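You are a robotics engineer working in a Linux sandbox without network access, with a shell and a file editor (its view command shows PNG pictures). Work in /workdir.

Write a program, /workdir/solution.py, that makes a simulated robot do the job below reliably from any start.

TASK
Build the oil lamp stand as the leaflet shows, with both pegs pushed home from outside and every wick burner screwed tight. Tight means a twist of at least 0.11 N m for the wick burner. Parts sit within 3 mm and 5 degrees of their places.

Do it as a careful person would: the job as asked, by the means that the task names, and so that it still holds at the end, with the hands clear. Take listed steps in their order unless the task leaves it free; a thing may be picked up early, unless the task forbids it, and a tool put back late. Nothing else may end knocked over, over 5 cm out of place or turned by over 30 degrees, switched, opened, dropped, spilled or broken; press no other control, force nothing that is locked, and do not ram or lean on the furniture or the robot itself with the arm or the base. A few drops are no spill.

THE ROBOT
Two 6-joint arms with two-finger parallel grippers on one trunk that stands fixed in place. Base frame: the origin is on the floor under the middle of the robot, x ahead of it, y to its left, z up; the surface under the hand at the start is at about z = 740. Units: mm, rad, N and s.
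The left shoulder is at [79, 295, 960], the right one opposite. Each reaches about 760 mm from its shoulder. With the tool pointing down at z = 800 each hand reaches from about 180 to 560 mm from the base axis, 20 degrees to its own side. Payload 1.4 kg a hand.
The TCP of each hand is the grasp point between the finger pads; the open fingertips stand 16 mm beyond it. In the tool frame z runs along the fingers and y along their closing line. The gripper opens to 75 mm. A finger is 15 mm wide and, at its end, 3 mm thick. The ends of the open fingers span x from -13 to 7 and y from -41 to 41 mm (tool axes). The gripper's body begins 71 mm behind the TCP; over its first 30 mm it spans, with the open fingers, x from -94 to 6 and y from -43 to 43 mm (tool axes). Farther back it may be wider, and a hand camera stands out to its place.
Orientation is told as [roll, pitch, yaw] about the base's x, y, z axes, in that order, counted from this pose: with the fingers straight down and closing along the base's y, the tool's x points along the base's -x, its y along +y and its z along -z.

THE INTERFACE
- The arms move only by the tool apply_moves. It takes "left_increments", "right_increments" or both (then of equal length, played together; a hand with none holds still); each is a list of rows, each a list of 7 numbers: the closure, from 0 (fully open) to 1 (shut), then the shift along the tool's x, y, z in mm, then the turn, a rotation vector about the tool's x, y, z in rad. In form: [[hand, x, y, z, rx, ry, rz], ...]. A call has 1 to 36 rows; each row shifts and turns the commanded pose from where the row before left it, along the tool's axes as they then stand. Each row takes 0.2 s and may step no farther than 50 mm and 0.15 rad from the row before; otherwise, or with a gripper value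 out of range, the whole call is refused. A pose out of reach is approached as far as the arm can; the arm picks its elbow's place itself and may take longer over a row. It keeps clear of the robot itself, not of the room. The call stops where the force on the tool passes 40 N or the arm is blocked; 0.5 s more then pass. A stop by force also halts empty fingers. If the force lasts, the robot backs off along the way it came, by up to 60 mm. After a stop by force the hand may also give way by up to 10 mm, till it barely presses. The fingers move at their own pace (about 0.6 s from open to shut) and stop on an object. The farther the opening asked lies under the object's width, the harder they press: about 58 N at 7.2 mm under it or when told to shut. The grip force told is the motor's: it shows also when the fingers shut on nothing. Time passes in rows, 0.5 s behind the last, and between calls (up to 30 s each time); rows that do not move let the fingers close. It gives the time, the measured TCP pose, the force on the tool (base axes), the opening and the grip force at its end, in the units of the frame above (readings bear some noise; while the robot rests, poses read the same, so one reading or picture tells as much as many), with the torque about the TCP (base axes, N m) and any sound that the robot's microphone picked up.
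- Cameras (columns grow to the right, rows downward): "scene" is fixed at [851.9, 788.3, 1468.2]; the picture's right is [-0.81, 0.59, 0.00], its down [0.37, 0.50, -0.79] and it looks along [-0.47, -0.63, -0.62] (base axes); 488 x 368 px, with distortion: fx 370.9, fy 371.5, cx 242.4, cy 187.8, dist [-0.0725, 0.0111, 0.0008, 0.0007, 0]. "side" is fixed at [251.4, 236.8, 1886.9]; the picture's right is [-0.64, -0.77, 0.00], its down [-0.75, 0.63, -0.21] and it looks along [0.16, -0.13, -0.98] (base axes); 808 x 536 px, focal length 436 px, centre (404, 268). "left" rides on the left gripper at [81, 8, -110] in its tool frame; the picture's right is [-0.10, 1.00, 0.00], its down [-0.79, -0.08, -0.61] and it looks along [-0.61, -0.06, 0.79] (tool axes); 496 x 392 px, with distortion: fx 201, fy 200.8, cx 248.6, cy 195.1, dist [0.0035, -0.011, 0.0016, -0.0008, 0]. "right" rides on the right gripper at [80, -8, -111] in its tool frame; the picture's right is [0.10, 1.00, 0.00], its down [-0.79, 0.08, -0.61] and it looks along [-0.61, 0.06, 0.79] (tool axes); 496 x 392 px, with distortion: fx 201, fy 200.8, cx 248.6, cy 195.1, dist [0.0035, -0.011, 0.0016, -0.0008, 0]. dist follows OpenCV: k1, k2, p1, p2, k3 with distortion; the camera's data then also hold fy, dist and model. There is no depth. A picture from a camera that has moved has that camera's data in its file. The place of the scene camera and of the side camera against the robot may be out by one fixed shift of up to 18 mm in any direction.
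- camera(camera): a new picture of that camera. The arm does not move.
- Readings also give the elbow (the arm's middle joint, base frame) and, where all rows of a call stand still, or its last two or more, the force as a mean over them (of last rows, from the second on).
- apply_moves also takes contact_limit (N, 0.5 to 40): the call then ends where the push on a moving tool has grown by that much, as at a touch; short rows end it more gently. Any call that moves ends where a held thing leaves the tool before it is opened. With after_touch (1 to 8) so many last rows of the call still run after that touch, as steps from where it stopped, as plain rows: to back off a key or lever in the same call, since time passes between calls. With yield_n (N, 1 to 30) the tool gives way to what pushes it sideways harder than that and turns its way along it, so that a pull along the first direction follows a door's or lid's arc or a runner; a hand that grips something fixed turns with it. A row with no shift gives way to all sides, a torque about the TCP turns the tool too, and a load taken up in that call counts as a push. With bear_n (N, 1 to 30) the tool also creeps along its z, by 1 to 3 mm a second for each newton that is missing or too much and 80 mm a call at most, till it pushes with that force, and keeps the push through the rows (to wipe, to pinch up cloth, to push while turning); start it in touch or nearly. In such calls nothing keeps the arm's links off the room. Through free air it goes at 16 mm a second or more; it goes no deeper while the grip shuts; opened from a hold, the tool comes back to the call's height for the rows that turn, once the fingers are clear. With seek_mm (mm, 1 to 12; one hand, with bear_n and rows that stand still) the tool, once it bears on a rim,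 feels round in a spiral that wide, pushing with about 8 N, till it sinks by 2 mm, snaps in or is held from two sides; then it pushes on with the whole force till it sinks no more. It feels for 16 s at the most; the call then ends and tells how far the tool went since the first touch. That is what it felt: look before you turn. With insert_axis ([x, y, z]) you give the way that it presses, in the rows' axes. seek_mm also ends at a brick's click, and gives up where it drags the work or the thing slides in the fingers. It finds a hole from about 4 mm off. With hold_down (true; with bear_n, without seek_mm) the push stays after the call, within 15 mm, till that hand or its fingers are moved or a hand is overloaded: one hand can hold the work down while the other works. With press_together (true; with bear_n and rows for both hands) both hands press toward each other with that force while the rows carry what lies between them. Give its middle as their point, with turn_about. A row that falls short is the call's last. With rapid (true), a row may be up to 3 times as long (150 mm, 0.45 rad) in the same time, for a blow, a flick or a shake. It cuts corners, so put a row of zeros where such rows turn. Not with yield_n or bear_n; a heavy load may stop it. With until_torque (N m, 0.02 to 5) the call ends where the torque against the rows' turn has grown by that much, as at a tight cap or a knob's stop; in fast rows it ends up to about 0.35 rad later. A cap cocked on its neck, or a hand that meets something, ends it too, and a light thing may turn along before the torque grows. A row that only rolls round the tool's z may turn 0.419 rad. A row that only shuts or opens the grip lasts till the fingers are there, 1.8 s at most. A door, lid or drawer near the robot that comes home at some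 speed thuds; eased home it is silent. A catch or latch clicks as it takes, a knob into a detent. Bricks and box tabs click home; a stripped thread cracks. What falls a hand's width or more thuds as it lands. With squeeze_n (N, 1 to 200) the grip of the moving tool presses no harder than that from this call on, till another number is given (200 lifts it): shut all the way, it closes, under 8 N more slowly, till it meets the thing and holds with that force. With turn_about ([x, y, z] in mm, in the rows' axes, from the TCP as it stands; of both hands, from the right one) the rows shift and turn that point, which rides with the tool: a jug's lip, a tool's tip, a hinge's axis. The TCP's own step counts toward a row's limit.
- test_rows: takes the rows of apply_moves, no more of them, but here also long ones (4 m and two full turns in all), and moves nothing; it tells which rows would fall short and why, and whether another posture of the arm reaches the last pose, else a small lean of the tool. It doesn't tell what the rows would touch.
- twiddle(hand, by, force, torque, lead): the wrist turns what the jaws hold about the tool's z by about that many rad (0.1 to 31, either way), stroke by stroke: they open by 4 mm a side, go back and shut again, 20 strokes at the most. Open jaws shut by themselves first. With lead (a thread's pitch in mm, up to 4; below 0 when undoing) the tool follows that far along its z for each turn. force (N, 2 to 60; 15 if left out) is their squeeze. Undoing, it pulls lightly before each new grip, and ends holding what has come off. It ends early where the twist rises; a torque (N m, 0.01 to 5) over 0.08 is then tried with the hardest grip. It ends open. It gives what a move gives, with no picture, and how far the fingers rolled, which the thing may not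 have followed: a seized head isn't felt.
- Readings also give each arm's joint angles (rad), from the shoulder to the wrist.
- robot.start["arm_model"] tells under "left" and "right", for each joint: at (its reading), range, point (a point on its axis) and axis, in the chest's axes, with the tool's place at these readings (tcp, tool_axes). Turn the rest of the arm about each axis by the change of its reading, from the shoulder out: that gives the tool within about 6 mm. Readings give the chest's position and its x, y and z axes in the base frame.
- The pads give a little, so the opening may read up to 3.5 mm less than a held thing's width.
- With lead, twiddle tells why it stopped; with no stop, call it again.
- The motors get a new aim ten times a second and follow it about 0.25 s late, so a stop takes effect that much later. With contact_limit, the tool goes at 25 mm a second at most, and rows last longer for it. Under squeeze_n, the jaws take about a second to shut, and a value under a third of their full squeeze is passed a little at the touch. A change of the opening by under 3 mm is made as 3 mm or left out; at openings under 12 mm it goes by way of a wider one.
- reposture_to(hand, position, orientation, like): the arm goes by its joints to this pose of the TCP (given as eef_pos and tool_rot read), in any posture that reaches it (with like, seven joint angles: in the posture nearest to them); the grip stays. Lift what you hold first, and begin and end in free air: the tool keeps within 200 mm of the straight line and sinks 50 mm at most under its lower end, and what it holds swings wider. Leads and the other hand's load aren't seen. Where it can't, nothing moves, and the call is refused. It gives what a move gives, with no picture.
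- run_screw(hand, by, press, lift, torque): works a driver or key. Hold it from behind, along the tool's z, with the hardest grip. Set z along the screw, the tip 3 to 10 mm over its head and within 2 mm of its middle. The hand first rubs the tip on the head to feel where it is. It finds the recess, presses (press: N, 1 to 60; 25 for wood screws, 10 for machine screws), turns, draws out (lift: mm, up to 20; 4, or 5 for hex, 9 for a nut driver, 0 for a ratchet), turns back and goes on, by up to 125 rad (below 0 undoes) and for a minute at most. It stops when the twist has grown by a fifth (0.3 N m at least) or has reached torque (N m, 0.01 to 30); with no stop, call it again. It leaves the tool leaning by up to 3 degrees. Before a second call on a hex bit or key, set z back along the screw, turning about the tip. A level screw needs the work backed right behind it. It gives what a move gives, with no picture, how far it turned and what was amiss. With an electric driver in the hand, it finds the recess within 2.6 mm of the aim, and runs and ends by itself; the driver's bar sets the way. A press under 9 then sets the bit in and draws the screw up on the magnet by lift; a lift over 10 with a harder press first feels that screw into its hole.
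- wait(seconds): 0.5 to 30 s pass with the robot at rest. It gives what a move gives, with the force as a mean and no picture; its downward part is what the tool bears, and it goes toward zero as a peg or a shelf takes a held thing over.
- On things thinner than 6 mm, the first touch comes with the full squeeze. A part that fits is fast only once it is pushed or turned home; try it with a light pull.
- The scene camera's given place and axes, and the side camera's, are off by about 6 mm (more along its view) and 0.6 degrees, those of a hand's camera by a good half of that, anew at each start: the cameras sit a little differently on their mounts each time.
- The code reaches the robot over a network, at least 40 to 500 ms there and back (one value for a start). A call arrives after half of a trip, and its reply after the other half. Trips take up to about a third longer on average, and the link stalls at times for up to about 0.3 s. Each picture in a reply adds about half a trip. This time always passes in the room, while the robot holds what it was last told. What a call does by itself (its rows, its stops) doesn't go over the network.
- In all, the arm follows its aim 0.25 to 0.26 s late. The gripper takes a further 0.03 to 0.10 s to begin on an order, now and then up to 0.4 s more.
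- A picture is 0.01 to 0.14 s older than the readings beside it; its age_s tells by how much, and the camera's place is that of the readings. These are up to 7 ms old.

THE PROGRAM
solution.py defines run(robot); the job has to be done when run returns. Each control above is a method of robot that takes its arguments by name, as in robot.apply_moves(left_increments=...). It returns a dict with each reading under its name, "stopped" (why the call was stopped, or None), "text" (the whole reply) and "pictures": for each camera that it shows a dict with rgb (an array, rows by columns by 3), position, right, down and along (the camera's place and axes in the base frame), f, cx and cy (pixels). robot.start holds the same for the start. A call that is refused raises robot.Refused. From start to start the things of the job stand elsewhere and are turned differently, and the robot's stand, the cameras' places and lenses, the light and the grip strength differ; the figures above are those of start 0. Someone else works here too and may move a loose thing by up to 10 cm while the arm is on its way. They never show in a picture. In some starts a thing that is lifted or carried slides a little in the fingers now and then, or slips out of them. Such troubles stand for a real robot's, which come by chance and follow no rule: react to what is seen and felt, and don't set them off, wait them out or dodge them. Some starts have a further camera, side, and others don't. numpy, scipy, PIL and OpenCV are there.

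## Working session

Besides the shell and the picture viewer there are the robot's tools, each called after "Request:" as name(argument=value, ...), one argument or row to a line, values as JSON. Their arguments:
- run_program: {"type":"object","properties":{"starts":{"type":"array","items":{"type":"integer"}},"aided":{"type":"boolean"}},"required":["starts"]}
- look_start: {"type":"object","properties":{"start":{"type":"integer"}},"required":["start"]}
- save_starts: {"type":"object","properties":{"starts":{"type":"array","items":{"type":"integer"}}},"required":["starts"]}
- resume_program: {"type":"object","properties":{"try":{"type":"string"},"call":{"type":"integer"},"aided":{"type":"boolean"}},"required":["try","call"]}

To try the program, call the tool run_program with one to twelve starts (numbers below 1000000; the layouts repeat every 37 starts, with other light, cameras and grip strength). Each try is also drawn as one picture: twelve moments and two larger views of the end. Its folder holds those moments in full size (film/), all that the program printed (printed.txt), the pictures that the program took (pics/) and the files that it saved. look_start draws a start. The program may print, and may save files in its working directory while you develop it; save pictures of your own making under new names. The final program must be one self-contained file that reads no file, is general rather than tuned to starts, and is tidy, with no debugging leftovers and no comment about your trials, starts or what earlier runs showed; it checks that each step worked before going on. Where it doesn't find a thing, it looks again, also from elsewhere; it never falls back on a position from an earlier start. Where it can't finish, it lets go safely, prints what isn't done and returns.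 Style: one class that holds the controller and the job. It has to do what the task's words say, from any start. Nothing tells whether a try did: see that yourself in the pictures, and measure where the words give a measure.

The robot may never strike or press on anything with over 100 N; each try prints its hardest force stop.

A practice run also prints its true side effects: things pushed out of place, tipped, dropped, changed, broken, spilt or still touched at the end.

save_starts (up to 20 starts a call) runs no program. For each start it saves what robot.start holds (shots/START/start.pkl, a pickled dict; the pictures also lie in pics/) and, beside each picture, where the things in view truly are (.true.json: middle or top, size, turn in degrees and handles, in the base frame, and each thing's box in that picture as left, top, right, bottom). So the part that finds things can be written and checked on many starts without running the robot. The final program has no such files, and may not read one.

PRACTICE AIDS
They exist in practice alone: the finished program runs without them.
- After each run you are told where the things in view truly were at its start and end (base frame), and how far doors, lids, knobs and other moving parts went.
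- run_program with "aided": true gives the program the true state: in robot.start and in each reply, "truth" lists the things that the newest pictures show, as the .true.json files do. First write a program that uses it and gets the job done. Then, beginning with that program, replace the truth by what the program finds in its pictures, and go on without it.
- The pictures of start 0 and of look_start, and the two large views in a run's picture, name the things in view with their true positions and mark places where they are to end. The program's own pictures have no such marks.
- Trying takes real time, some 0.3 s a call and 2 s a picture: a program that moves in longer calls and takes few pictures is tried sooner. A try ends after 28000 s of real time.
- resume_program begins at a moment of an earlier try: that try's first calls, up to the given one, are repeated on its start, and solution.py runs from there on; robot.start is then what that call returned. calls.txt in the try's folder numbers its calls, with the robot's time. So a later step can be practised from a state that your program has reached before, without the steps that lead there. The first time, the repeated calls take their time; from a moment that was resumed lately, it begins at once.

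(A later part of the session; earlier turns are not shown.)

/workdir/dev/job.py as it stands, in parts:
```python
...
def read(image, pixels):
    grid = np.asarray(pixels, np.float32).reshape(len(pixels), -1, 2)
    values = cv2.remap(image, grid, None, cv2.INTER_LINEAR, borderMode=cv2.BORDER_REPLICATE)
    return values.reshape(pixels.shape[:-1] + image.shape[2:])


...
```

```bash
cd /workdir && sed -n 1350,1750p dev/job.py
```

```text
                        open_costs[leg] = open_costs[leg[::-1]] = np.inf
                        break
                else:
                    return stops[way]
        raise Setback("no clear way for the %s arm" % arm.name)

    # ------------------------------------------------------------ moving

    def read_pose(self, name):
        turn = Rotation.from_euler("xyz", self.reading[name + "_tool_rot"]).as_matrix()
        return pose(turn, self.reading[name + "_eef_pos"]) @ DOWN

    def take(self, reply):
        self.reading = reply
        for arm in self.arms:
            told = np.delete(reply[arm.name + "_joint angles"], 2)
            arm.read = refined(arm.side, told, self.read_pose(arm.name), 0.001)
            self.note_joints(arm, arm.read)
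        return reply

    def send(self, aims, **options):
        """Plays lists of commanded postures, one list for each arm that is to move.

        Gives the reason if the robot stopped on the way.
        """
        paths = [np.vstack([arm.aim, path]) for arm, path in aims]
        while True:
            rows = [rows_between(forward(arm.side, path)) for (arm, _), path in zip(aims, paths)]
            long = np.flatnonzero(np.max([np.linalg.norm(each.reshape(-1, 2, 3), axis=2) / [48, 0.145]
                                          for each in rows], (0, 2)) > 1)
            if not len(long):
                break
            paths = [np.insert(path, long + 1, (path[long] + path[long + 1]) / 2, 0) for path in paths]
        for first in range(0, len(rows[0]), 36):
            for (arm, _), path, each in zip(aims, paths, rows):
                options[arm.name + "_increments"] = [[arm.closure, *row]
                                                     for row in each[first:first + 36].tolist()]
                arm.aim = path[:first + 37][-1]
            if reason := self.take(self.robot.apply_moves(**options))["stopped"]:
                for arm, _ in aims:
                    self.relax(arm)
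                return reason
        return None

    def with_lead(self, arm, path):
        """Commands that make the joints follow a path although they stick."""
        pull, result = np.zeros(6), []
        for step, joints in zip(np.diff(path, axis=0, prepend=[arm.joints]), path):
            pull = np.clip(pull + step / 0.0012, -1, 1)
            result.append(joints + arm.lead.mean(0) + pull * (arm.lead[1] - arm.lead[0]) / 2)
        arm.pull = pull
        return np.clip(result, LOWEST + 0.003, HIGHEST - 0.003)

    def follow(self, ways, pace, learn=True):
        """Moves arms together along lists of postures, at so many mm a row at most."""
        lengths = np.max([np.linalg.norm(np.diff(way, axis=0) * SWEEP, axis=1) for _, way in ways], 0)
        marks = np.r_[0, np.cumsum(lengths + 1e-6)]
        time = np.linspace(0, 1, int(1.5 * marks[-1] / pace) + 3)[1:]
        share = np.r_[time * time * (3 - 2 * time), 1]
        aims = [(arm, self.with_lead(arm, np.column_stack(
            [np.interp(share * marks[-1], marks, column) for column in np.transpose(way)])))
            for arm, way in ways]
        if reason := self.send(aims):
            raise Setback(reason)
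        for arm, way in ways if learn else ():
            short = way[-1] - arm.joints
            if np.abs(short).max() > 0.014:
                self.relax(arm)
            else:
                arm.lead = arm.lead + short * (0.1 + 0.3 * np.array([arm.pull < -0.9, arm.pull > 0.9]))
                arm.lead = np.clip(arm.lead, [-2 * STICTION, 0 * STICTION], [0 * STICTION, 2 * STICTION])

    def relax(self, arm):
        """Commands the arm to be just where it is, after a call that changed its command."""
        arm.aim = arm.joints + arm.lead.mean(0)
        tool = forward(arm.side, arm.aim)
        self.take(self.robot.reposture_to(
            hand=arm.name, position=tool[:3, 3].tolist(), like=np.insert(arm.aim, 2, 0).tolist(),
            orientation=Rotation.from_matrix((tool @ DOWN)[:3, :3]).as_euler("xyz").tolist()))

    def through(self, arm, tools):
        """The present posture, and those that take the tool on through these poses."""
        way = self.reach(arm, tools, spare=0.0)
        if np.isnan(way).any():
            raise Setback("out of the %s arm's reach" % arm.name)
        return np.vstack([arm.joints, way])

    def glide(self, arm, tool, pace=12.0, learn=True):
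        self.follow([(arm, self.through(arm, between(self.where(arm.tool), tool)))], pace, learn)

    def behind(self, arm, tool):
        """The tool pose drawn back by the standoff, or by as much of it as the arm reaches."""
        tools = tool @ shift(-np.linspace(STANDOFF, 0, 10)[:, None] * Z)
        return tools[np.isfinite(self.reach(arm, tools, spare=0.01)[:, 0]).argmax()]

    def back_off(self, arm):
        self.glide(arm, self.behind(arm, self.where(arm.tool)))

    def travel(self, arm, tool, gap=None, alone=True):
        if alone:
            self.park(self.other(arm))
        arm.parked, goal = False, self.reach(arm, tool, spare=0.0)
        if np.isnan(goal).any():
            raise Setback("out of the %s arm's reach" % arm.name)
        cramped = gap and self.clearance(arm, arm.joints, gap, self.obstacles(arm)) < 4
        if gap is not None and not cramped:
            arm.closure = 1 - gap / OPENING
        self.follow([(arm, self.route(arm, goal, self.gap(arm) if gap is None or cramped else gap))], 35.0)
        if cramped:
            self.fingers([arm], gap)

    def park(self, arm):
        if not arm.parked:
            self.travel(arm, aimed([290, 430 * arm.side, 1000], 0.2 * arm.side, 0.15), OPENING, alone=False)
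            arm.parked = True

    def miss(self, arm, tool, point=np.eye(4)):
        """The step that a point on the tool still has to make for the tool to be at a pose."""
        return difference(tool @ point, self.where(arm.tool) @ point)

    def settle(self, arm, tool, tolerance, point=np.eye(4), tries=4):
        """Corrects the tool's pose till a point on it is within a tolerance; counts the moves."""
        for count in range(tries):
            if np.linalg.norm(self.miss(arm, tool, point) * [1, 1, 0.5, 25, 25, 25]) < tolerance:
                return count
            self.glide(arm, tool)
        return tries

    def fingers(self, arms, gap, **options):
        for arm in arms:
            arm.closure = float(np.clip(1 - gap / OPENING, 0, 1))
        self.send([(arm, [arm.aim] * 4) for arm in arms], **options)

    def loaded(self, arm, joints, wrench):
        """The command that makes the arm, in a posture, bear on something with a force and torque."""
        torques = wrench @ jacobian(arm.side, self.true_joints(arm, joints))
        bend = torques / STIFFNESS
        return joints + arm.lead.mean(0) + bend + np.clip(bend / 0.01, -1, 1) * STICTION

    def press(self, pushes):
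        """Pushes with (arm, force, point) for a moment, and eases off again."""
        aims = []
        for arm, force, point in pushes:
            wrench = np.r_[force, np.cross(point - self.where(arm.tool)[:3, 3], force)]
            aims.append((arm, [self.loaded(arm, arm.joints, share * wrench)
                               for share in (0.2, 0.4, 0.6, 0.8, 1, 1)]))
        self.send(aims)
        self.send([(arm, np.linspace(arm.aim, arm.joints + arm.lead.mean(0), 4)[1:])
                   for arm, _, _ in pushes])

    # ------------------------------------------------------------ finding the parts

    def survey(self):
        """Looks over the whole table, and maps the parts and whatever else stands there."""
        tours = []
        while self.things:
            self.forget(self.things[0])
        for arm in self.arms:
            tours.append([])
            for x, y, heading, tilt in LOOKOUTS:
                with contextlib.suppress(Setback):
                    self.travel(arm, aimed([x, y * arm.side, 972], heading * arm.side, tilt))
                tours[-1].append((arm, self.picture(arm), self.reading))
        views = self.map_out(tours)
        views += map(self.outline, self.hunt())
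        for view in views:
            view.frame = self.frames(view.arm, view.joints)[1] @ view.arm.camera.frame
        top, heights = carve(views, self.bodies() + TRUNK)
        self.table_top = ndimage.distance_transform_edt(np.pad(top, 1))[1:-1, 1:-1] * CELL
        self.note_clutter(heights)
        self.mapped = True

    def outline(self, view):
        """Keeps no more of a view than where it shows the bare table."""
        view.cloth, view.joints = np.uint8(likeness(view, "cloth") > 0.5), view.arm.joints
        grey = view.image.mean(2)
        view.bright = np.uint8(grey > 0.7 * np.median(np.append(grey[view.cloth > 0], 80)))
        view.image = view.light = view.chroma = view.maps = None
        return view

    def map_out(self, tours):
        """Works through each arm's pictures twice, in one order after another till all agree."""
        blank, latest = self.state(), self.reading
        for attempt in range(12):
            del self.things[:], self.nodes[len(blank[1]):]
            first = 2 * (attempt // 2) % len(tours[0])
            shots = [shot for tour in tours[::(-1) ** attempt] for shot in tour[first:] + tour[:first]]
            for _ in range(2):
                self.restore(blank)
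                together = np.reshape([lever(thing.frame[:3, 3] - 400 * X) for thing in self.things], (-1, 6))
                apart = np.kron(np.eye(len(self.things)), spread([3, 3, 0.1], [0.002, 0.002, 0.03]))
                self.covariance = block_diag(
                    self.covariance, apart + together @ spread([6, 6, 0], [0, 0, 0.02]) @ together.T)
                views = []
                for arm, picture, reading in shots:
                    self.take(reading)
                    views.append(self.outline(self.look(arm, picture)))
            found, amiss = np.sum([(view.found, view.amiss) for view in views], 0)
            if amiss < found * (0.15 + 0.03 * attempt) and self.sure("base") and self.sure("rail"):
                break
        self.take(latest)
        return views

    def go_and_see(self, arms, point, nearest, taste):
        """Takes one of some arms to where it sees a point; a function rates the line of sight."""
        options, count, steepest = [], 700, 0.8 + 0.6 * ramp(point[2], 800, 950)
        floor = TABLE + max([SHAPES[kind].skin[:, 2].max() for kind in self.missing()], default=0) + 30
        for arm in arms:
            other = self.other(arm)
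            screens = solids_of(self.bodies(other.load) + TRUNK + self.limbs(other, 0) * bool(other.load))
            swing = np.arctan2(*(point - shoulder(arm.side))[1::-1])
            tools = aimed(point, swing + self.random.uniform(-1.2, 1.2, count),
                          self.random.uniform(0, steepest, count))
            ranges = self.random.uniform(nearest, 450, count)
            rays = unit(self.random.uniform([-0.55, -0.6, 1], [0.2, 0.6, 1], (count, 3)))
            tools = tools @ shift(-ranges[:, None] * rays - arm.mount[:3, 3])
            joints = self.reach(arm, tools, spare=0.08)
            able = np.flatnonzero(np.isfinite(joints[:, 0]) & (tools[:, 2, 3] > floor))
            for index in able[self.clearance(arm, joints[able], OPENING, self.obstacles(arm)) > 35]:
                eye = apply(tools[index], arm.mount[None, :3, 3])[0]
                sight = unit(eye - point)
                cost = (ranges[index] + self.random.uniform(0, 120) + taste(sight) + 40 * arm.parked
                        + 300 * hidden((point + 45 * sight)[None], eye, screens)[0]
                        + 300 * (np.linalg.norm(eye - self.where(arm.camera)[:3, 3]) < 90))
                options.append((cost, arm, tools[index]))
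        for _, arm, tool in sorted(options, key=lambda each: each[0])[:3]:
            with contextlib.suppress(Setback):
                self.travel(arm, tool, OPENING, alone=len(arms) > 1)
                return arm
        return None

    def peek(self, point, nearest=170, taste=lambda sight: 0):
        """Looks at a point from one of the places that a hand can get to."""
        arm = self.go_and_see(self.arms, point, nearest, taste)
        return arm and self.look(arm)

    def hunt(self):
        """Takes more views, of the likeliest places first, while parts are missing."""
        for attempt in range(12):
            if not self.missing():
                self.losses, self.ghosts = [], []
                return
            places, level = [self.where(thing)[:3, 3] for thing in self.things if not thing.trusted], TABLE
            if places and attempt % 4 < 3:
                *place, level = self.random.choice(places)
            elif self.losses and attempt % 3 < 2:
                place = self.random.choice(self.losses) + self.random.normal(0, 12 * attempt, 3)
            elif self.hints and attempt % 2:
                place = self.hints.pop()
            else:
                odds = ((self.table_top > 30) * (1 + 20 * (np.abs(self.heights - 70) < 60))).ravel()
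                place = self.random.choice(CELLS[:, :, 0].reshape(-1, 3), p=odds / odds.sum())
            view = self.peek(np.r_[place[:2], level + 20], nearest=250)
            if view:
                yield view

    # ------------------------------------------------------------ choosing moves

    def seats(self):
        return [seat for step in self.steps for seat in step]

    def seat_pose(self, seat, height=0.0):
        """Where a part belongs, or so much before that on its way in."""
        if seat.on is None:
            return self.where(seat.thing)
        under = self.where(seat.on.thing) if seat.on.thing else self.seat_pose(seat.on)
        return under @ seat.frame @ shift(height * Z)

    def planned(self, steps):
        return [(SHAPES[seat.kind], self.seat_pose(seat)) for step in steps for seat in step if not seat.thing]

    def loose(self, *kinds):
        return [thing for kind in kinds or GRIPS.keys() - {"rail"} for thing in self.sure(kind) if not thing.seat]

    def strain(self, joints):
        """A cost for postures near the ends of the joints' travel, or with a nearly straight elbow."""
        spare, elbow = np.minimum(joints - LOWEST, HIGHEST - joints).min(-1), joints[..., 2]
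        return (0.12 / spare + 2 * ramp(elbow, 1.0, 0.4) ** 2 + 8 * ramp(elbow, 0.7, 0.45)
                + 0.3 * joints[..., 5] ** 2)

    def rate(self, arm, kind, frame, bodies, slack, way_in=LIFT):
        """The cost of each grip, under each symmetry, on a part at a pose among other bodies."""
        choices = GRIPS[kind]
        tools = frame @ SYMMETRIES[kind] @ np.array([grip.frame for grip in choices])[:, None]
        widths = np.array([grip.width for grip in choices])[:, None]
        costs = np.full(tools.shape[:2], np.inf)
        joints = self.reach(arm, np.stack([tools, tools @ shift(-18 * Z), tools @ shift(-STANDOFF * Z),
                                           shift(way_in) @ tools]))
        cramped = np.isnan(joints[2, ..., 0]) & (kind == "peg")  # the fingers soon clear a peg
        joints[2][cramped] = joints[1][cramped]
        able = np.isfinite(joints[..., 0]).all(0) & (tools[..., 2, 2] < 0.1)
        others = solids_of(bodies + TRUNK)
        for width in np.unique(widths[able.any(1)]):
            chosen, wide = able & (widths == width), min(width + 2 * slack, OPENING)
            room = np.full(chosen.shape, 99.0)
            for stage, gap in ((0, wide), (0, width), (1, wide), (2, wide), (3, width)):
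                room[chosen] = np.minimum(room[chosen], self.clearance(arm, joints[stage][chosen], gap, others))
                chosen &= room > 1.5
            costs[chosen] = 4 / room[chosen] + self.strain(joints[0][chosen])
        lean = np.arctan2(-tools[..., 2, 0], -tools[..., 2, 2])
        eyes = apply(tools[np.isfinite(costs)] @ shift(-STANDOFF * Z), arm.mount[None, :3, 3])[:, 0]
        costs[np.isfinite(costs)] += 2.5 * hidden(eyes, frame[:3, 3] + way_in, others)
        for tool in self.mishaps:
            costs += 5 * (np.linalg.norm((tools - tool) * [80, 80, 80, 1], axis=(-2, -1)) < 70)
        return (costs + 2 * (lean - 0.2) ** 2 + 3 * tools[..., 2, 1] ** 2 + 2 * cramped
                + np.array([grip.cost for grip in choices])[:, None])

    def station(self, kind, frame, bodies, slack, way_in=LIFT, thing=None, seat=None):
        """A pose at which a part is taken or left, with the costs of all grips of both arms."""
        costs = np.array([self.rate(arm, kind, frame, bodies, slack, way_in) for arm in self.arms])
        return Record(kind=kind, frame=frame, slack=slack, way_in=way_in, thing=thing, seat=seat,
                      costs=costs, best=costs.min(2))

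    def start_of(self, thing, bodies):
        return self.station(thing.kind, self.where(thing), bodies, SNUG if thing.parent else SLACK,
                            thing.way_out, thing=thing)

    def stops_for(self, thing):
        """Free places on the table where a part can be left, in the rests that may help."""
        bodies = self.bodies(thing) + self.planned(self.steps)
        grid = np.mgrid[250:500:15, -540:541:15, TABLE + 15:TABLE + 16].reshape(3, -1).T
        solids = solids_of(bodies + TRUNK)
        room = np.min([distance(grid, solids), sample(self.clutter, grid), sample(self.table_top, grid) + 10], 0)
        awkward = np.linalg.norm(np.abs(grid[:, :2]) - [350, 170], axis=1) / 8
        families = RESTS[thing.kind][thing.kind == "peg":1 if self.upright(thing) and thing.kind != "peg" else None]
        stops = []
        for _ in range(8):
            best = np.argmax(np.minimum(room, 110) - awkward)
            for frame in shift(grid[best] - 15 * Z) @ np.concatenate([family[::2] for family in families]):
                skin = apply(frame, thing.shape.skin)
                if min(distance(skin, solids).min(), sample(self.clutter, skin).min(),
                       sample(self.table_top, skin).min() - 10) > 12:
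                    stops.append(self.station(thing.kind, frame, bodies, SLACK))
                    stops[-1].best += (110 - min(room[best], 110)) / 30
            room = np.minimum(room, np.linalg.norm(grid - grid[best], axis=1) - 60)
        return stops

    def find_way(self, things, seats, ignored=()):
        """The moves of the cheapest way from a part to a seat or, with no seats, aside."""
        def link(one, two):
            return (one.best + two.best).min() if one.kind == two.kind else np.inf

        starts = [self.start_of(thing, self.bodies(thing, *ignored)) for thing in things]
        ends = [self.station(seat.kind, self.seat_pose(seat, seat.short),
                             self.bodies(*ignored, *(thing for thing in things if thing.parent)), SNUG,
                             (seat.rim + 8) * self.seat_pose(seat)[:3, 2], seat=seat) for seat in seats]
        direct = np.array([[link(start, end) for end in ends] for start in starts])
        pairs = sorted(zip(*linear_sum_assignment(np.minimum(direct, 25))), key=lambda pair: direct[pair])
        if pairs and direct[pairs[0]] < 14:
            return [self.move_between(starts[pairs[0][0]], ends[pairs[0][1]])]
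        for start in sorted(starts, key=lambda each: each.best.min()):
            if np.isinf(start.best.min()):
                break
            stops = self.stops_for(start.thing)
            nodes = [start, *stops, *ends]
            graph = np.array([[np.inf if one.seat else link(one, two) + 6 for two in nodes] for one in nodes])
            costs, before = csgraph.dijkstra(graph, indices=0, return_predecessors=True)
            costs[:len(nodes) - len(ends) if ends else 1] = np.inf
            if np.isfinite(costs.min()):
                way = [costs.argmin()]
                while way[0]:
                    way.insert(0, before[way[0]])
                return [self.move_between(nodes[one], nodes[two]) for one, two in zip(way, way[1:])]
        return []

    def move_between(self, start, end):
        arm, index = np.unravel_index((start.best + end.best).argmin(), start.best.shape)
        taken, left = (SYMMETRIES[start.kind][each.costs[arm, index].argmin()] for each in (start, end))
        grip = GRIPS[start.kind][index]
        tools = np.array([start.frame @ taken, end.frame @ left]) @ grip.frame
        passed = [tools @ shift(-back * Z) for back in (0, 18, STANDOFF)] + [shift([start.way_in, end.way_in]) @ tools]
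        return Record(arm=self.arms[arm], thing=start.thing, end=end, width=grip.width,
                      gap=min(grip.width + 2 * start.slack, OPENING),
                      turn=taken @ inverse(left), grip=left @ grip.frame, tools=np.concatenate(passed))

    def rooms(self, things, arm, tools, gap):
        """How near the arm comes to each of some things with its tool at these poses."""
        centres, radii = self.balls(arm, self.reach(arm, tools, spare=0.0), gap)
        return np.array([np.nanmin(distance(centres.reshape(-1, 3), solids_of([(thing.shape, self.where(thing))]))
                                   .reshape(-1, len(radii)) - radii) for thing in things])

    def within_reach(self, thing, *ignored):
        return np.isfinite(self.start_of(thing, self.bodies(thing, *ignored)).best.min())

    def next_move(self, things, seats):
        """A move that brings one of these parts on, if need be by clearing a neighbour away."""
        if moves := self.find_way(things, seats):
            return moves[0]
        movable = [thing for thing in self.loose() if thing not in things and self.within_reach(thing)]
        if movable and (moves := self.find_way(things, seats, movable)):
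            rooms = [self.rooms(movable, move.arm, move.tools, move.gap) for move in moves]
            return self.clearing(movable[np.min(rooms, 0).argmin()])
        for thing in things:
            if not (thing.parent or self.within_reach(thing, *movable)):
                thing.trusted, thing.eyes = False, []  # it may have been mistaken
        raise Setback("no grip reaches the %s" % things[0].kind)

    def clearing(self, thing):
        if moves := self.find_way([thing], []):
            return moves[0]
        raise Setback("there is no room to work")
```

```bash
cd /workdir && sed -n 1750,2100p dev/job.py
```

```text
        raise Setback("there is no room to work")

    # ------------------------------------------------------------ taking and carrying

    def sight(self, arm, thing, doubt):
        """Takes a picture in which a thing has to be found, if need be a little out of place."""
        view = self.look(arm)
        return thing in self.things and (self.found(thing) or self.measure(view, thing, doubt))

    def in_tool_axes(self, arm, covariance, thing):
        """A covariance about the point of pinch in the tool's axes, as one of a thing's pose."""
        tool = self.where(arm.tool)
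        change = lever(self.where(thing)[:3, 3] - apply(tool, PINCH[None])[0]) @ twice(tool[:3, :3])
        return change @ covariance @ change.T

    def approach(self, arm, thing, grip, gap, alone=True):
        """Brings the open fingers round a part, and makes sure on the way that it is still there."""
        def at(back):
            return self.where(thing) @ grip @ shift(-back * Z)

        def check(needed):
            if not self.sight(arm, thing, ASKEW if thing.parent else self.sliding(thing, 5, 0.1)) and needed:
                thing.trusted = not thing.seen or thing.seen.count < 25
            if (thing not in self.sure(thing.kind)
                    or (np.abs(difference(at(0), planned)) > [12] * 3 + [0.25] * 3).any()):
                raise Setback("the %s is not where it was" % thing.kind)

        planned = at(0)
        far = self.reach(arm, between(at(STANDOFF), at(120)))
        if np.isfinite(far).all() and self.clearance(arm, far, gap, self.obstacles(arm)).min() > 5:
            self.travel(arm, at(120), gap, alone)
            check(needed=False)
            self.glide(arm, at(STANDOFF), pace=25)
        else:
            self.travel(arm, self.behind(arm, at(0)), gap, alone)
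        check(needed=True)
        self.settle(arm, self.behind(arm, at(0)), 4, shift(PINCH), tries=1)
        self.glide(arm, at(12))
        check(needed=False)
        self.settle(arm, at(0), 1.5, shift(PINCH), tries=5)
        if np.linalg.norm(self.miss(arm, at(0), shift(PINCH))[:3]) > 5:
            raise Setback("the hand does not get to the %s" % thing.kind)

    def shut_on(self, arms, thing, widths):
        self.fingers(arms, 0, squeeze_n=SQUEEZE[thing.kind])
        if not all(-5 < self.gap(arm) - width < 3 for arm, width in zip(arms, widths)):
            self.loosen(thing, self.sliding(thing, 4, 0.1))
            raise Setback("the fingers missed the %s" % thing.kind)

    def pick(self, move):
        arm, thing = move.arm, move.thing
        thing.frame = thing.frame @ move.turn
        self.approach(arm, thing, move.grip, move.gap)
        self.shut_on([arm], thing, [move.width])
        arm.origin, arm.width = self.where(thing), self.gap(arm)
        self.hold(arm, thing, move.grip)
        self.look(arm)
        self.draw_out(arm)
        self.check_load(arm)

    def draw_out(self, arm):
        """Lifts the carried part off the table, or draws it out of a seat."""
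        way, arm.load.way_out = arm.load.way_out, LIFT
        self.glide(arm, shift(way) @ self.where(arm.tool))

    def hold(self, arm, thing, grip):
        """Notes that the fingers have shut on a thing, and so have centred and squared it."""
        self.attach(thing, arm.tool)
        self.loosen(thing, self.in_tool_axes(arm, spread([0.7, 3, 0.3], [0.04, 0.006, 0.06]), thing))
        arm.load, arm.in_doubt = thing, False
        sight = unit(self.where(thing)[:3, 3] - self.where(arm.camera)[:3, 3])
        self.assume(arm.image, thing, np.eye(4), spread(0.15, 0.006) + shift_doubt(sight, 2))
        offset = difference(shift(PINCH), thing.frame @ grip @ shift(PINCH))
        slopes = np.zeros((6, len(self.covariance)))
        slopes[:, thing.at] = lever(PINCH - thing.frame[:3, 3])
        squared = np.array([X, Z])
        if thing.kind == "finial":  # its round shaft may be held at any roll
            squared = unit(np.cross(Y, thing.frame[None, :3, 2]))
            self.loosen(thing, turn_doubt(self.where(thing)[:3, 2], 0.15 * (not self.upright(thing))))
        information = block_diag(np.outer(Y, Y) / 0.4 ** 2, squared.T @ squared / 0.01 ** 2)
        self.update(slopes, information, information @ offset)

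    def holds(self, arm):
        return self.gap(arm) > arm.width - 6

    def check_load(self, arm):
        """Looks how the carried thing now sits between the fingers, where it may have slid down."""
        thing = arm.load
        if not self.holds(arm):
            raise Setback("the %s slipped out" % thing.kind)
        self.loosen(thing, self.in_tool_axes(arm, spread([0.3, 0.05, 0.3], [0.002, 0.004, 0.002]), thing))
        picture, slide = self.picture(arm), spread([0.5, 0.5, 5], 0)
        view = self.view(arm, picture)
        fast, slid = (self.match(view, thing, doubt) for doubt in (0, slide))
        if fast and slid and slid.good and slid.support > fast.support + 0.07 and slid.step[2] < -1:
            self.measure(view, thing, slide)
            arm.in_doubt = True
        self.look(arm, picture)
        arm.in_doubt |= self.amiss(thing)

    def witness(self, arm):
        """Has the other hand's camera see the carried thing from the side, where any slip shows."""
        thing, other, closing = arm.load, self.other(arm), self.where(arm.tool)[:3, 1]
        doubt = self.in_tool_axes(arm, spread([3, 0.3, 3], [0.01, 0.1, 0.01]), thing)
        arm.in_doubt, seen = False, False
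        for scale in () if thing.kind in ("peg", "burner") else (1, 1, 9):  # the fingers hide these two
            if not self.go_and_see([other], self.where(thing)[:3, 3], 170, lambda sight: -400 * abs(sight @ closing)):
                break
            view, before = self.view(other, self.picture(other)), self.state()
            self.loosen(thing, scale * doubt)
            self.track(view)
            if seen := self.found(thing) and thing.seen.support > 0.6:
                break
            self.restore(before)
        self.park(other)
        self.look(arm)
        if not seen and self.amiss(thing) and not self.sight(arm, thing, 4 * doubt):
            raise Setback("the %s is not seen in the hand" % thing.kind)

    def carrying(self, arm, frame):
        """The tool pose that brings the carried thing to a pose."""
        return frame @ inverse(arm.load.frame)

    def align(self, arm, target, tolerance, rounds):
        """Brings the carried thing to a pose that a function gives, by sight."""
        for _ in range(rounds):
            self.check_load(arm)
            if arm.in_doubt:
                self.witness(arm)
            if self.settle(arm, self.carrying(arm, target()), tolerance, arm.load.frame) == 0:
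                return

    def release(self, arm, parent):
        """Lets go of the carried thing and draws the hand back; tells whether it is still seen."""
        thing, arm.load = arm.load, None
        self.attach(thing, parent)
        thing.votes = 0
        self.loosen(thing, spread(1, np.array([1, 1, thing.kind not in ROUND]) * 0.02))
        self.fingers([arm], self.gap(arm) + 11)
        self.relax(arm)
        self.back_off(arm)
        return self.sight(arm, thing, spread(3, 0.06))

    def set_down(self, arm, frame):
        """Leaves the carried part on the table."""
        thing = arm.load
        self.travel(arm, self.carrying(arm, shift(LIFT) @ frame))
        self.align(arm, lambda: shift(6 * Z) @ frame, 1.5, rounds=2)
        self.glide(arm, self.carrying(arm, shift(-2 * Z) @ frame), pace=5, learn=False)
        if not self.release(arm, None):
            thing.trusted = False
            raise Setback("the %s did not stay where it was left" % thing.kind)

    def put_back(self, arm):
        """Leaves the carried part where it came from or, if the hand cannot, at a free place."""
        thing = arm.load
        frames = [arm.origin] if apply(arm.origin, thing.shape.skin)[:, 2].min() < TABLE + 8 else []
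        frames = np.reshape(frames + [stop.frame for stop in self.stops_for(thing)], (-1, 1, 4, 4))
        frames = (frames @ SYMMETRIES[thing.kind]).reshape(-1, 4, 4)
        tools = self.carrying(arm, frames)
        joints = self.reach(arm, np.stack([tools, shift(LIFT) @ tools, tools @ shift(-STANDOFF * Z)], 1))
        for index in np.flatnonzero(np.isfinite(joints).all((1, 2))):
            if self.clearance(arm, joints[index], self.gap(arm) + 11, self.obstacles(arm)).min() > 1:
                return self.set_down(arm, frames[index])
        raise Setback("there is no place for the %s" % thing.kind)

    # ------------------------------------------------------------ putting parts into their seats

    def offset(self, thing, seat):
        """How a part is shifted and turned from its seat, in the seat's axes."""
        step = difference(inverse(self.seat_pose(seat)) @ self.where(thing), np.eye(4))
        if thing.kind in ROUND:
            step[3:] = np.cross(Z, (inverse(self.seat_pose(seat)) @ self.where(thing))[:3, 2])
        return step

    def in_place(self, thing, seat, short):
        """Whether a part is in its seat. There only the finial is still free to stand askew."""
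        step = self.offset(thing, seat)
        step[2] -= np.clip(step[2], 0, short)
        return (np.hypot(*step[:2]) < 3 + seat.play and abs(step[2]) < 3.5
                and np.linalg.norm(step[3:]) < np.radians(3.5 if thing.kind == "finial" else 7))

    def sink(self, arm, seat, height, lift=0.0):
        """Moves the carried part along its way in. It is centred only where the seat does not guide it."""
        axes, offset = self.seat_pose(seat)[:3, :3], self.offset(arm.load, seat)[:3]
        way = axes @ (height * Z - offset * [seat.play > 1, seat.play > 1, 1])
        if lift:
            way[2] += lift + max(-(axes @ offset)[2], 0)
        self.glide(arm, shift(way) @ self.where(arm.tool), pace=6, learn=False)

    def feel_round(self, arm, seat, depth):
        """Slides the carried part over the rim of its seat in a spiral, till it drops in."""
        touch = self.offset(arm.load, seat)[2]
        for inner in (1.0, 2.5, 4.0):
            angles, radii = np.linspace(0, 6 * np.pi, 33), np.linspace(inner, inner + 1.5, 33)
            points = np.column_stack([radii * np.cos(angles), radii * np.sin(angles), np.full(33, touch - 3.5)])
            way = self.through(arm, self.carrying(arm, self.seat_pose(seat) @ shift(points)))
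            self.send([(arm, self.with_lead(arm, way[1:]))])
            if self.offset(arm.load, seat)[2] < touch - min(depth, 2):
                return

    def check_stand(self, arm):
        """Makes sure that the stand was seen in the last view, or is in one more."""
        base, *parts = self.stand()
        if not any(map(self.found, [base, *parts])) and not self.sight(arm, base, self.sliding(base, 5, 0.02)):
            self.loosen(base, self.sliding(base, 15, 0.05))
            base.trusted = bool(parts)
            raise Setback("the stand is not where it was")

    def enter(self, arm, seat):
        """Brings the carried part into the mouth of its seat, by sight and by touch."""
        thing, depth = arm.load, min((seat.rim - seat.short) / 2, 3) + 0.75 * seat.give
        for attempt in range(12):
            aside = shift(np.r_[self.random.normal(0, 0.3 * (attempt > 1) * np.sqrt(attempt), 2), 0])
            arm.in_doubt |= attempt % 3 == 2
            self.align(arm, lambda: self.seat_pose(seat, seat.rim + 4) @ aside, 0.8, rounds=3)
            self.check_stand(arm)
            tap = self.seat_pose(seat, seat.rim - 6 - seat.give) @ aside
            self.glide(arm, self.carrying(arm, tap), pace=5, learn=False)
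            if attempt % 2 and seat.kind != "burner" and self.offset(thing, seat)[2] > seat.rim - depth:
                self.feel_round(arm, seat, depth)
                self.sink(arm, seat, seat.rim - 6 - seat.give)
            self.loosen(seat.on.thing, spread([0.3, 0.3, 0.05], 0.002))
            self.check_load(arm)
            swivelled = seat.kind == "burner" and self.amiss(thing) and thing.seen.support < 0.4
            if self.offset(thing, seat)[2] < seat.rim - depth and not swivelled:
                if self.go_home(arm, seat):
                    return
                arm.in_doubt = True
            self.sink(arm, seat, seat.rim + 4)
        raise Setback("the %s does not find its seat" % seat.kind)

    def go_home(self, arm, seat):
        """Moves the carried part on into its seat; tells whether it got there."""
        if seat.kind == "peg":
            return self.slide_home(arm, seat)
        if seat.kind == "finial":  # a hard push beside the hole would swivel it in the fingers
            self.sink(arm, seat, seat.rim - 10)
            if self.offset(arm.load, seat)[2] > seat.rim / 2:
                return False
        for force in (0, 6, 11):
            if force:
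                self.press([(arm, -force * self.seat_pose(seat)[:3, 2], self.where(arm.load)[:3, 3])])
            self.sink(arm, seat, seat.short - 3)
            step = self.offset(arm.load, seat)
            if step[2] < seat.short + 1.2:
                return True
            if np.hypot(*step[:2]) > 4.5 + seat.play:
                return False
        return step[2] < seat.short + (2.5 if seat.short else 4)

    def slide_home(self, arm, seat):
        """Slides a peg in as far as the fingers let it, and holds it up so that its head clears the rail."""
        for lift in (1.5, 2.5, 3.5):
            self.sink(arm, seat, seat.short - 3, lift)
            if self.offset(arm.load, seat)[2] > seat.short + 5:
                self.press([(arm, -6 * self.seat_pose(seat)[:3, 2], self.where(arm.load)[:3, 3])])
                self.sink(arm, seat, seat.short - 3, lift)
            left = self.offset(arm.load, seat)[2] - seat.short
            if left < 0.5 or left > 6:
                break
            if lift < 3:
                self.sink(arm, seat, seat.short + 6)
        return left < 4.5

    def insert(self, arm, seat):
        thing = arm.load
        over = seat.rim + (34 if seat.kind == "chimney" else 18)
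        for height in (over, over - 10):
            tool = self.carrying(arm, self.seat_pose(seat, height))
            if np.isfinite(self.reach(arm, tool)).all():
                break
        self.travel(arm, tool)
        thing.way_out = (seat.rim - seat.short + 10) * self.seat_pose(seat)[:3, 2]
        arm.in_doubt |= seat.kind in ("post", "finial") and tool[2, 2] < -0.7  # its camera sees them end on
        self.enter(arm, seat)
        self.release(arm, seat.on.thing)
        self.confirm(thing, seat)

    def confirm(self, thing, seat):
        """Counts a part as seated if it is seen in its seat, which from then on holds it true."""
        seat.tries += 1
        short, supports = {"peg": min(8 + 3 * seat.tries, 20), "burner": 7}.get(seat.kind, 0), []
        if seat.kind == "finial":
            self.see_heading(thing)
        for _ in range(3):
            if self.found(thing) and self.in_place(thing, seat, short):
                break
            self.loosen(thing, ASKEW / 2 if seat.kind == "burner" else spread(1, 0.02))
            view = self.peek(self.where(thing)[:3, 3] + 20 * Z)
            if view and not self.found(thing):
                self.measure(view, thing, spread(3, 0.06))
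            supports += [thing.seen.support] if thing.seen else []
        if max(supports, default=1) < 0.42:
            self.lose(thing)
            raise Setback("the %s did not stay in its seat" % thing.kind)
        if not self.in_place(thing, seat, short):
            raise Setback("the %s does not sit right" % thing.kind)
        seat.thing, thing.seat, seat.done = thing, seat, not short
        axes = twice(self.seat_pose(seat)[:3, :3])
        information = axes @ np.linalg.inv(spread(
            [seat.play, seat.play, 0.3 + 3 * short], [0.005 + short / 800] * 2 + [1])) @ axes.T
        self.update(self.relative(thing, seat.on.thing)[1], information,
                    -information @ axes @ self.offset(thing, seat))

    def see_heading(self, finial):
        """Looks closely at the crescent, aslant from either side, where any turn of it shows."""
        frame = self.where(finial)
        self.loosen(finial, turn_doubt(Z, 0.15))
        for side in (1, -1):
            self.peek(apply(frame, 160 * Z[None])[0], 120,
                      lambda sight: 400 * np.hypot(sight @ frame[:3, 0] - 0.55 * side, sight[2] - 0.55))

    def carry_out(self, move):
        self.pick(move)
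        if move.end.seat:
            self.insert(move.arm, move.end.seat)
        else:
            self.set_down(move.arm, move.end.frame)

    # ------------------------------------------------------------ the rail, in both hands

    def rail_grips(self, rail, seat, bodies):
        """For each arm, a grip on its own end of the rail; None if there is no such pair."""
        options, pairs = [[], []], []
        for arm, holds in zip(self.arms, options):
            end = int(self.where(rail)[1, 0] * arm.side > 0)
            costs = (self.rate(arm, "rail", self.where(rail), bodies, 8)
                     + self.rate(arm, "rail", self.seat_pose(seat), bodies, 8, (seat.rim + 14) * Z))[:, end]
            for index in np.argsort(costs)[:min(np.isfinite(costs).sum(), 12)]:
                frame = SYMMETRIES["rail"][end] @ GRIPS["rail"][index].frame
                tools = self.where(rail) @ frame @ shift([[0, 0, 0], [0, 0, -STANDOFF]])
                centres, radii = self.balls(arm, self.reach(arm, tools), OPENING)
                holds.append(Record(arm=arm, frame=frame, width=GRIPS["rail"][index].width, cost=costs[index],
                                    centres=np.concatenate(centres), radii=np.tile(radii, 2)))
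        for one, two in itertools.product(*options):
            room = (np.linalg.norm(one.centres[:, None] - two.centres, axis=2) - one.radii[:, None] - two.radii).min()
            if room > 25:
                pairs.append((one.cost + two.cost + 60 / room, one, two))
        return min(pairs, key=lambda pair: pair[0])[1:] if pairs else None

    def pinches(self):
        return np.array([apply(self.where(arm.tool), PINCH[None])[0] for arm in self.arms])

    def move_rail(self, rail, *frames, pace=12.0):
        """Takes the rail through some poses with both hands, and looks where it got to."""
        start, before = self.where(rail), self.pinches()
        way = np.concatenate([between(*leg) for leg in zip((start, *frames), frames)])
        try:
            self.follow([(arm, self.through(arm, way @ inverse(start) @ self.where(arm.tool)))
                         for arm in self.arms], pace, learn=False)
```

```bash
cd /workdir && sed -n 2100,2430p dev/job.py
```

```text
                         for arm in self.arms], pace, learn=False)
        finally:
            after = self.pinches()
            turn = np.cross(unit(before[0] - before[1]), unit(after[0] - after[1]))
            rail.frame = shift(after.mean(0)) @ spin(turn) @ shift(-before.mean(0)) @ rail.frame
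            size = min(0.3 + np.abs(after - before).max() / 30, 2.5)
            self.loosen(rail, spread(size, np.array([1, 4, 1]) * size / 200))
        if not all(map(self.holds, self.arms)):
            raise Setback("the rail slipped out")
        if not any([self.sight(arm, rail, spread(4, 0.04)) for arm in self.arms]):
            raise Setback("the rail is not seen in the hands")

    def rail_ends(self, rail, seat):
        """How far the rail's two holes are from their places."""
        holes = np.array([-X, X]) * POST_AT
        return apply(inverse(self.seat_pose(seat)) @ self.where(rail), holes) - holes

    def thread_rail(self, rail, seat):
        """Brings the rail's holes over both tenons."""
        for attempt in range(8):
            aside = shift(np.r_[self.random.normal(0, 0.25 * np.sqrt(attempt), 2), 0])
            for _ in range(4):
                self.move_rail(rail, self.seat_pose(seat, seat.rim + 3) @ aside)
                if np.abs(self.rail_ends(rail, seat) - aside[:3, 3])[:, :2].max() < 0.7:
                    break
            self.move_rail(rail, self.seat_pose(seat, seat.rim - 6) @ aside, pace=5)
            if self.rail_ends(rail, seat)[:, 2].max() < seat.rim - 3:
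                return
        raise Setback("the rail does not find the tenons")

    def let_rail_go(self):
        self.fingers(self.arms, min(max(arm.width for arm in self.arms) + 14, OPENING))
        for arm in self.arms:
            self.relax(arm)
        for arm in self.arms:
            self.back_off(arm)

    def in_the_rails_way(self, way, holds):
        """A loose part that the rail or a hand would touch as the rail goes through these poses."""
        things, skin = self.loose(), apply(way[4:], SHAPES["rail"].skin).reshape(-1, 3)
        rooms = [[distance(skin, solids_of([(thing.shape, self.where(thing))])).min() - 6 for thing in things]]
        for hold in holds:
            tools = np.concatenate([way @ hold.frame, way[[0, -1]] @ hold.frame @ shift(-STANDOFF * Z)])
            rooms.append(self.rooms(things, hold.arm, tools, hold.width + 16))
        return things[np.min(rooms, 0).argmin()] if np.min(rooms, initial=2) < 2 else None

    def fit_rail(self, rail, seat):
        if self.where(rail)[:3, 0] @ self.seat_pose(seat)[:3, 0] < 0:
            rail.frame = rail.frame @ SYMMETRIES["rail"][1]
        holds = (self.rail_grips(rail, seat, self.bodies(rail))
                 or self.rail_grips(rail, seat, self.bodies(rail, *self.loose())))
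        if not holds:
            raise Setback("no grips reach the rail")
        origin, over = self.where(rail), self.seat_pose(seat, seat.rim + 14)
        raised = shift((over[2, 3] - origin[2, 3]) * Z) @ origin
        way = np.concatenate([[origin], between(origin, raised), between(raised, over), [self.seat_pose(seat)]])
        if blocker := self.in_the_rails_way(way, holds):
            self.carry_out(self.clearing(blocker))
            return
        for hold in holds:
            self.approach(hold.arm, rail, hold.frame, min(hold.width + 16, OPENING), alone=hold is holds[0])
        self.shut_on(self.arms, rail, [hold.width for hold in holds])
        for arm in self.arms:
            arm.width = self.gap(arm)
        origin = self.where(rail)
        try:
            self.move_rail(rail, shift(20 * Z) @ origin)
            self.move_rail(rail, raised, over, pace=20)
            self.thread_rail(rail, seat)
            for height in (20, 5, -3):
                self.move_rail(rail, self.seat_pose(seat, height), pace=8)
        except Setback:
            with contextlib.suppress(Setback):
                lifted = shift((over[2, 3] - self.where(rail)[2, 3]) * Z) @ self.where(rail)
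                away = np.linalg.norm((self.where(rail) - origin)[:2, 3]) > 20
                self.move_rail(rail, *[lifted, raised] * int(away), origin)
            self.let_rail_go()
            self.lose(rail)
            raise
        self.attach(rail, seat.on.thing)
        self.loosen(rail, spread(1, 0.003))
        self.let_rail_go()
        for arm in self.arms:
            self.sight(arm, rail, spread(3, 0.02))
        self.confirm(rail, seat)

    # ------------------------------------------------------------ pegs and burners

    def squeeze_pegs(self, pushers):
        """Pushes both pegs, harder as they stop short; tells how far they are left from home."""
        force, left = 4, 20.0
        for _ in range(12):
            before = self.pinches()
            self.press([(each.arm, -force * each.out, point + 4 * self.where(each.arm.tool)[:3, 2])
                        for each, point in zip(pushers, before)])
            closer = np.linalg.norm(before[0] - before[1]) - np.linalg.norm(np.subtract(*self.pinches()))
            felt = np.mean([self.miss(each.arm, self.seat_pose(each.seat) @ each.frame)[:3] @ -each.out
                            for each in pushers])
            if felt < -4:  # a fingertip has slid off
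                break
            left, force = felt, force + 3 * (closer < 1.5)
            if force > min((7 if left < 1.5 else 13) + 4 * self.peg_pushes, 25):
                break
        return left

    def pusher(self, arm, seat, *ignored):
        """How an arm best pushes a peg; None if it cannot."""
        frame = self.seat_pose(seat)
        costs = self.rate(arm, "push", frame, self.bodies(seat.thing, *ignored), 1, 28 * frame[:3, 2])
        if np.isinf(costs.min()):
            return None
        index, turn = np.unravel_index(costs.argmin(), costs.shape)
        return Record(arm=arm, seat=seat, out=frame[:3, 2], frame=SYMMETRIES["push"][turn] @ GRIPS["push"][index].frame)

    def push_pegs(self, seats):
        """Pushes both pegs home at once, so that each hand holds the stand against the other."""
        seats = sorted(seats, key=lambda seat: -self.seat_pose(seat)[1, 3])
        pushers = [self.pusher(arm, seat) for arm, seat in zip(self.arms, seats)]
        if None in pushers:
            movable, index = list(filter(self.within_reach, self.loose())), pushers.index(None)
            if not (each := self.pusher(self.arms[index], seats[index], *movable)):
                raise Setback("no finger reaches the end of a peg")
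            tools = self.seat_pose(each.seat) @ shift([0 * Z, 28 * Z]) @ each.frame
            tools = np.concatenate([tools, tools[:1] @ shift(-STANDOFF * Z)])
            return self.carry_out(self.clearing(movable[self.rooms(movable, each.arm, tools, 2).argmin()]))
        for each in pushers:
            self.travel(each.arm, self.where(each.seat.thing) @ shift(12 * Z) @ each.frame, 0, alone=each is pushers[0])
            for away in (4, 0):
                self.look(each.arm)
                tool = self.seat_pose(each.seat, self.offset(each.seat.thing, each.seat)[2] + away) @ each.frame
                self.glide(each.arm, tool, pace=6)
                self.settle(each.arm, tool, 1.5, tries=2)
        left = self.squeeze_pegs(pushers)
        self.loosen(self.steps[0][0].thing, spread([1, 3, 0], [0, 0, 0.005]))
        for each in pushers:
            peg = each.seat.thing
            height = np.clip(left, 0, max(self.offset(peg, each.seat)[2], 0))
            self.assume(peg, peg.parent, each.seat.frame @ shift(height * Z), spread(0.4, 0.015))
            self.loosen(peg, shift_doubt(each.out, 3))
            self.relax(each.arm)
            self.glide(each.arm, shift(15 * each.out) @ self.where(each.arm.tool) @ shift(-25 * Z))
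        for each in pushers:
            self.inspect_peg(each.seat, (3.5 if left < 1.5 else 1.5) + self.peg_pushes / 2)
        self.peg_pushes += 1
        if not all(seat.done for seat in seats):
            raise Setback("a peg is not home yet")

    def inspect_peg(self, seat, tolerance):
        """Looks from the side how far a peg is in. One whose head is caught on the rail counts as loose."""
        peg, out, misses = seat.thing, self.seat_pose(seat)[:3, 2], 0
        for _ in range(4):
            view = self.peek(self.where(peg)[:3, 3] + 40 * out, 140, lambda sight: 400 * abs(sight @ out))
            if view and (self.found(peg) or self.measure(view, peg, shift_doubt(out, 8) + spread(0.5, 0.02))):
                break
            misses += self.amiss(peg)
        else:
            if misses > 1:
                return self.lose(peg)
        height = self.offset(peg, seat)[2]
        seat.done = height < tolerance
        if height > seat.short + 0.5:
            self.unseat(peg)

    def screwing_grip(self, burner):
        """The arm, the grip and the two headings between which a burner is best turned."""
        options, frame = [], shift(self.seat_pose(burner.seat)[:3, 3])
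        for arm in self.arms:
            costs = np.maximum(*(self.rate(arm, "burner", shift(height * Z) @ frame, self.bodies(burner), 6)
                                 for height in (0, burner.seat.short)))
            for count in range(2, 10):
                spans = np.mean([np.roll(costs, -step, 1) for step in range(count + 1)], 0) + 24 / count
                index, first = np.unravel_index(spans.argmin(), spans.shape)
                options.append((spans.min(), arm, GRIPS["burner"][index], first * np.pi / 12, count * np.pi / 12))
        cost, arm, grip, low, span = min(options, key=lambda each: each[0])
        if np.isinf(cost):
            raise Setback("no grip can turn a burner")
        return arm, grip, low + span, low

    def stroke(self, arm, tools, force, point):
        """Turns the gripped burner while bearing down, which keeps its lamp still.

        Gives the twist at the end, or None if the robot stopped on the way.
        """
        tools = tools[np.r_[0, 0, 0, :len(tools), -1, -1, -1]]
        way = self.through(arm, tools)[1:]
        wrenches = np.column_stack([np.tile(-Z, (len(way), 1)), np.cross(Z, point - tools[:, :3, 3])])
        bends = force * np.einsum("nw,nwj->nj", wrenches, jacobian(arm.side, self.true_joints(arm, way))) / STIFFNESS
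        lag = np.linalg.norm((forward(arm.side, way + bends) - forward(arm.side, way))[:, :3, 3], axis=1).max()
        shares = ramp(np.arange(len(way)), -1, 2) * min(MOST_LAG / lag, 1)
        if self.send([(arm, self.with_lead(arm, way) + shares[:, None] * bends)]):
            return None
        twist = self.reading[arm.name + "_ft_torque"][2]
        self.send([(arm, np.linspace(arm.aim, arm.joints + arm.lead.mean(0), 4)[1:])])
        return twist

    def screw(self, seat):
        """Turns a burner down to its stop, and on till the twist is there or its lamp has long turned along."""
        burner, lamp = seat.thing, seat.on.thing
        arm, grip, high, low = self.screwing_grip(burner)

        def at(heading):
            centre = self.seat_pose(seat, self.offset(burner, seat)[2])[:3, 3]
            return shift(centre) @ spin(np.asarray(heading)[..., None] * Z) @ grip.frame

        self.travel(arm, at(high) @ shift(-STANDOFF * Z), grip.width + 12)
        self.sight(arm, burner, spread(2, 0.02))
        self.settle(arm, at(high) @ shift(-STANDOFF * Z), 3, tries=1)
        self.glide(arm, at(high))
        headings, limit, stops = np.linspace(high, low, int((high - low) / 0.11) + 2), seat.turned + 45, 0
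        while seat.turned < limit and stops < 3:
            self.sight(arm, burner, spread([0.5, 0.5, 2], 0.02))
            self.settle(arm, at(high), 1.0, shift(PINCH), tries=3)
            height, start = self.offset(burner, seat)[2], self.where(arm.tool)
            at_stop = height < 0.5 + 2 * ramp(seat.turned, 22, 42)
            self.fingers([arm], 0, squeeze_n=50)
            if not -5 < self.gap(arm) - grip.width < 3:
                raise Setback("the fingers missed a burner")
            force = (11 if seat.turned < 1.5 else 26 if at_stop else 18) - 3 * stops
            twist = self.stroke(arm, at(headings), force, self.where(burner)[:3, 3])
            angle = -difference(self.where(arm.tool), start)[5]
            self.fingers([arm], grip.width + 12)
            seat.turned, stops = seat.turned + angle, stops + (twist is None)
            seat.beyond += angle * (at_stop and twist is not None)
            burner.frame = shift(-np.clip(angle * PITCH / (2 * np.pi), 0, max(height, 0)) * Z) @ burner.frame
            self.loosen(burner, spread([0.1, 0.1, 0.5], [0.003, 0.003, 0]))
            self.loosen(lamp, spread([0.4, 0.4, 0.05], [0.004, 0.004, 0]))
            seat.done = seat.beyond > (3 if twist and twist > 0.2 else 10)
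            if seat.done:
                break
            self.follow([(arm, self.through(arm, at(headings[::-1])))], 30)
        self.glide(arm, at(low if seat.done else high) @ shift(-STANDOFF * Z))
        if not seat.done:
            raise Setback("a burner does not get tight")

    # ------------------------------------------------------------ the job

    def rescue(self, step):
        """A move aside for a later part that the growing stand would shut in, if there is one."""
        fixed = self.bodies(*self.loose(), *self.loose("rail"))
        for index in range(self.steps.index(step) + 1, len(self.steps)):
            kinds = {seat.kind for seat in self.steps[index]}
            for thing in [thing for thing in self.loose() if thing.kind in kinds]:
                if self.start_of(thing, fixed + self.planned(self.steps[:index + 1])).best.min() > 10:
                    with contextlib.suppress(Setback):
                        return self.next_move([thing], [])
        return None

    def advance(self, step):
        """Does the next thing that a step of the leaflet needs."""
        free = [seat for seat in step if not seat.thing]
        placed = [seat for seat in step if seat.thing and not seat.done]
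        things = self.loose(*{seat.kind for seat in free})
        things = [thing for thing in things if thing.parent] or things  # one that sits badly goes first
        if placed and placed[0].kind == "burner":
            self.screw(placed[0])
        elif not free:
            self.push_pegs(step)
        elif not things:
            raise Setback("the %s is not found" % free[0].kind)
        elif free[0].kind == "base":
            free[0].thing, things[0].seat, free[0].done = things[0], free[0], True
        elif len(free) == len(step) and (move := self.rescue(step)):
            self.carry_out(move)
        elif free[0].kind == "rail":
            self.fit_rail(things[0], free[0])
        elif things[0].parent and not self.within_reach(things[0]):
            self.confirm(things[0], min(free, key=lambda seat: np.linalg.norm(self.offset(things[0], seat)[:3])))
        else:
            self.carry_out(self.next_move(things, free))

    def let_go(self, arm):
        """Frees a hand after a setback; what it still holds goes back to where it came from."""
        if arm.load and not self.holds(arm):
            self.lose(arm.load)
            arm.load = None
        self.relax(arm)
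        if arm.load:
            with contextlib.suppress(Setback):
                self.draw_out(arm)
            self.put_back(arm)
        elif not arm.parked:
            if self.reading[arm.name + "_finger_force"] > 3:
                self.fingers([arm], self.gap(arm) + 12)
            with contextlib.suppress(Setback):
                self.back_off(arm)

    def recover(self):
        if self.upset:
            self.mishaps += [self.where(arm.tool) for arm in self.arms if not arm.parked]
            for arm in self.arms:
                self.let_go(arm)
        self.upset = False
        for _ in self.hunt():
            pass
        self.note_clutter(self.heights)

    def build(self):
        """Works on the first unfinished step till none is left, or one fails too often."""
        setbacks = [0] * len(self.steps)
        for _ in range(150):
            undone = [index for index, step in enumerate(self.steps) if not all(seat.done for seat in step)]
            if not undone or setbacks[undone[0]] > 11:
                return
            try:
                if not self.mapped:
                    self.survey()
                if self.upset or self.missing():
                    self.recover()
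                self.advance(next(step for step in self.steps if not all(seat.done for seat in step)))
            except Exception as setback:  # whatever it was, the hands are freed and the step is tried anew
                print("Setback:", setback)
                setbacks[undone[0]] += 1
                self.upset = True

    def finish(self):
        """Leaves the hands empty and clear, and tells what is not done."""
        for arm in self.arms * 2:  # a second time, in case the first did not work
                if self.upset:
                    self.let_go(arm)
                self.park(arm)
        undone = [seat.kind for seat in self.seats() if not seat.done]
        print("Not done: " + ", ".join(undone) if undone else "The lamp stand is built.")


def run(robot):
    job = LampStand(robot)
    job.build()
    job.finish()
```

```bash
cd /workdir && cp solution.py dev/solution_instrumented_036.py && cp dev/job.py solution.py && ./py -c "import ast;ast.parse(open('solution.py').read());print('ok')" && grep -n "open(\|pickle\|import os\|import sys\|print(" solution.py; ls runs | tail -15; df -h /workdir | tail -1
```

```text
ok
2410:                print("Setback:", setback)
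2422:        print("Not done: " + ", ".join(undone) if undone else "The lamp stand is built.")
035_start170
035_start174
035_start183
036_start205
036_start207
036_start208
036_start209
036_start211
036_start213
036_start214
036_start215
036_start217
036_start218
036_start219
036_start248
/dev/vda        252G  9.2G   72G  12% /
```

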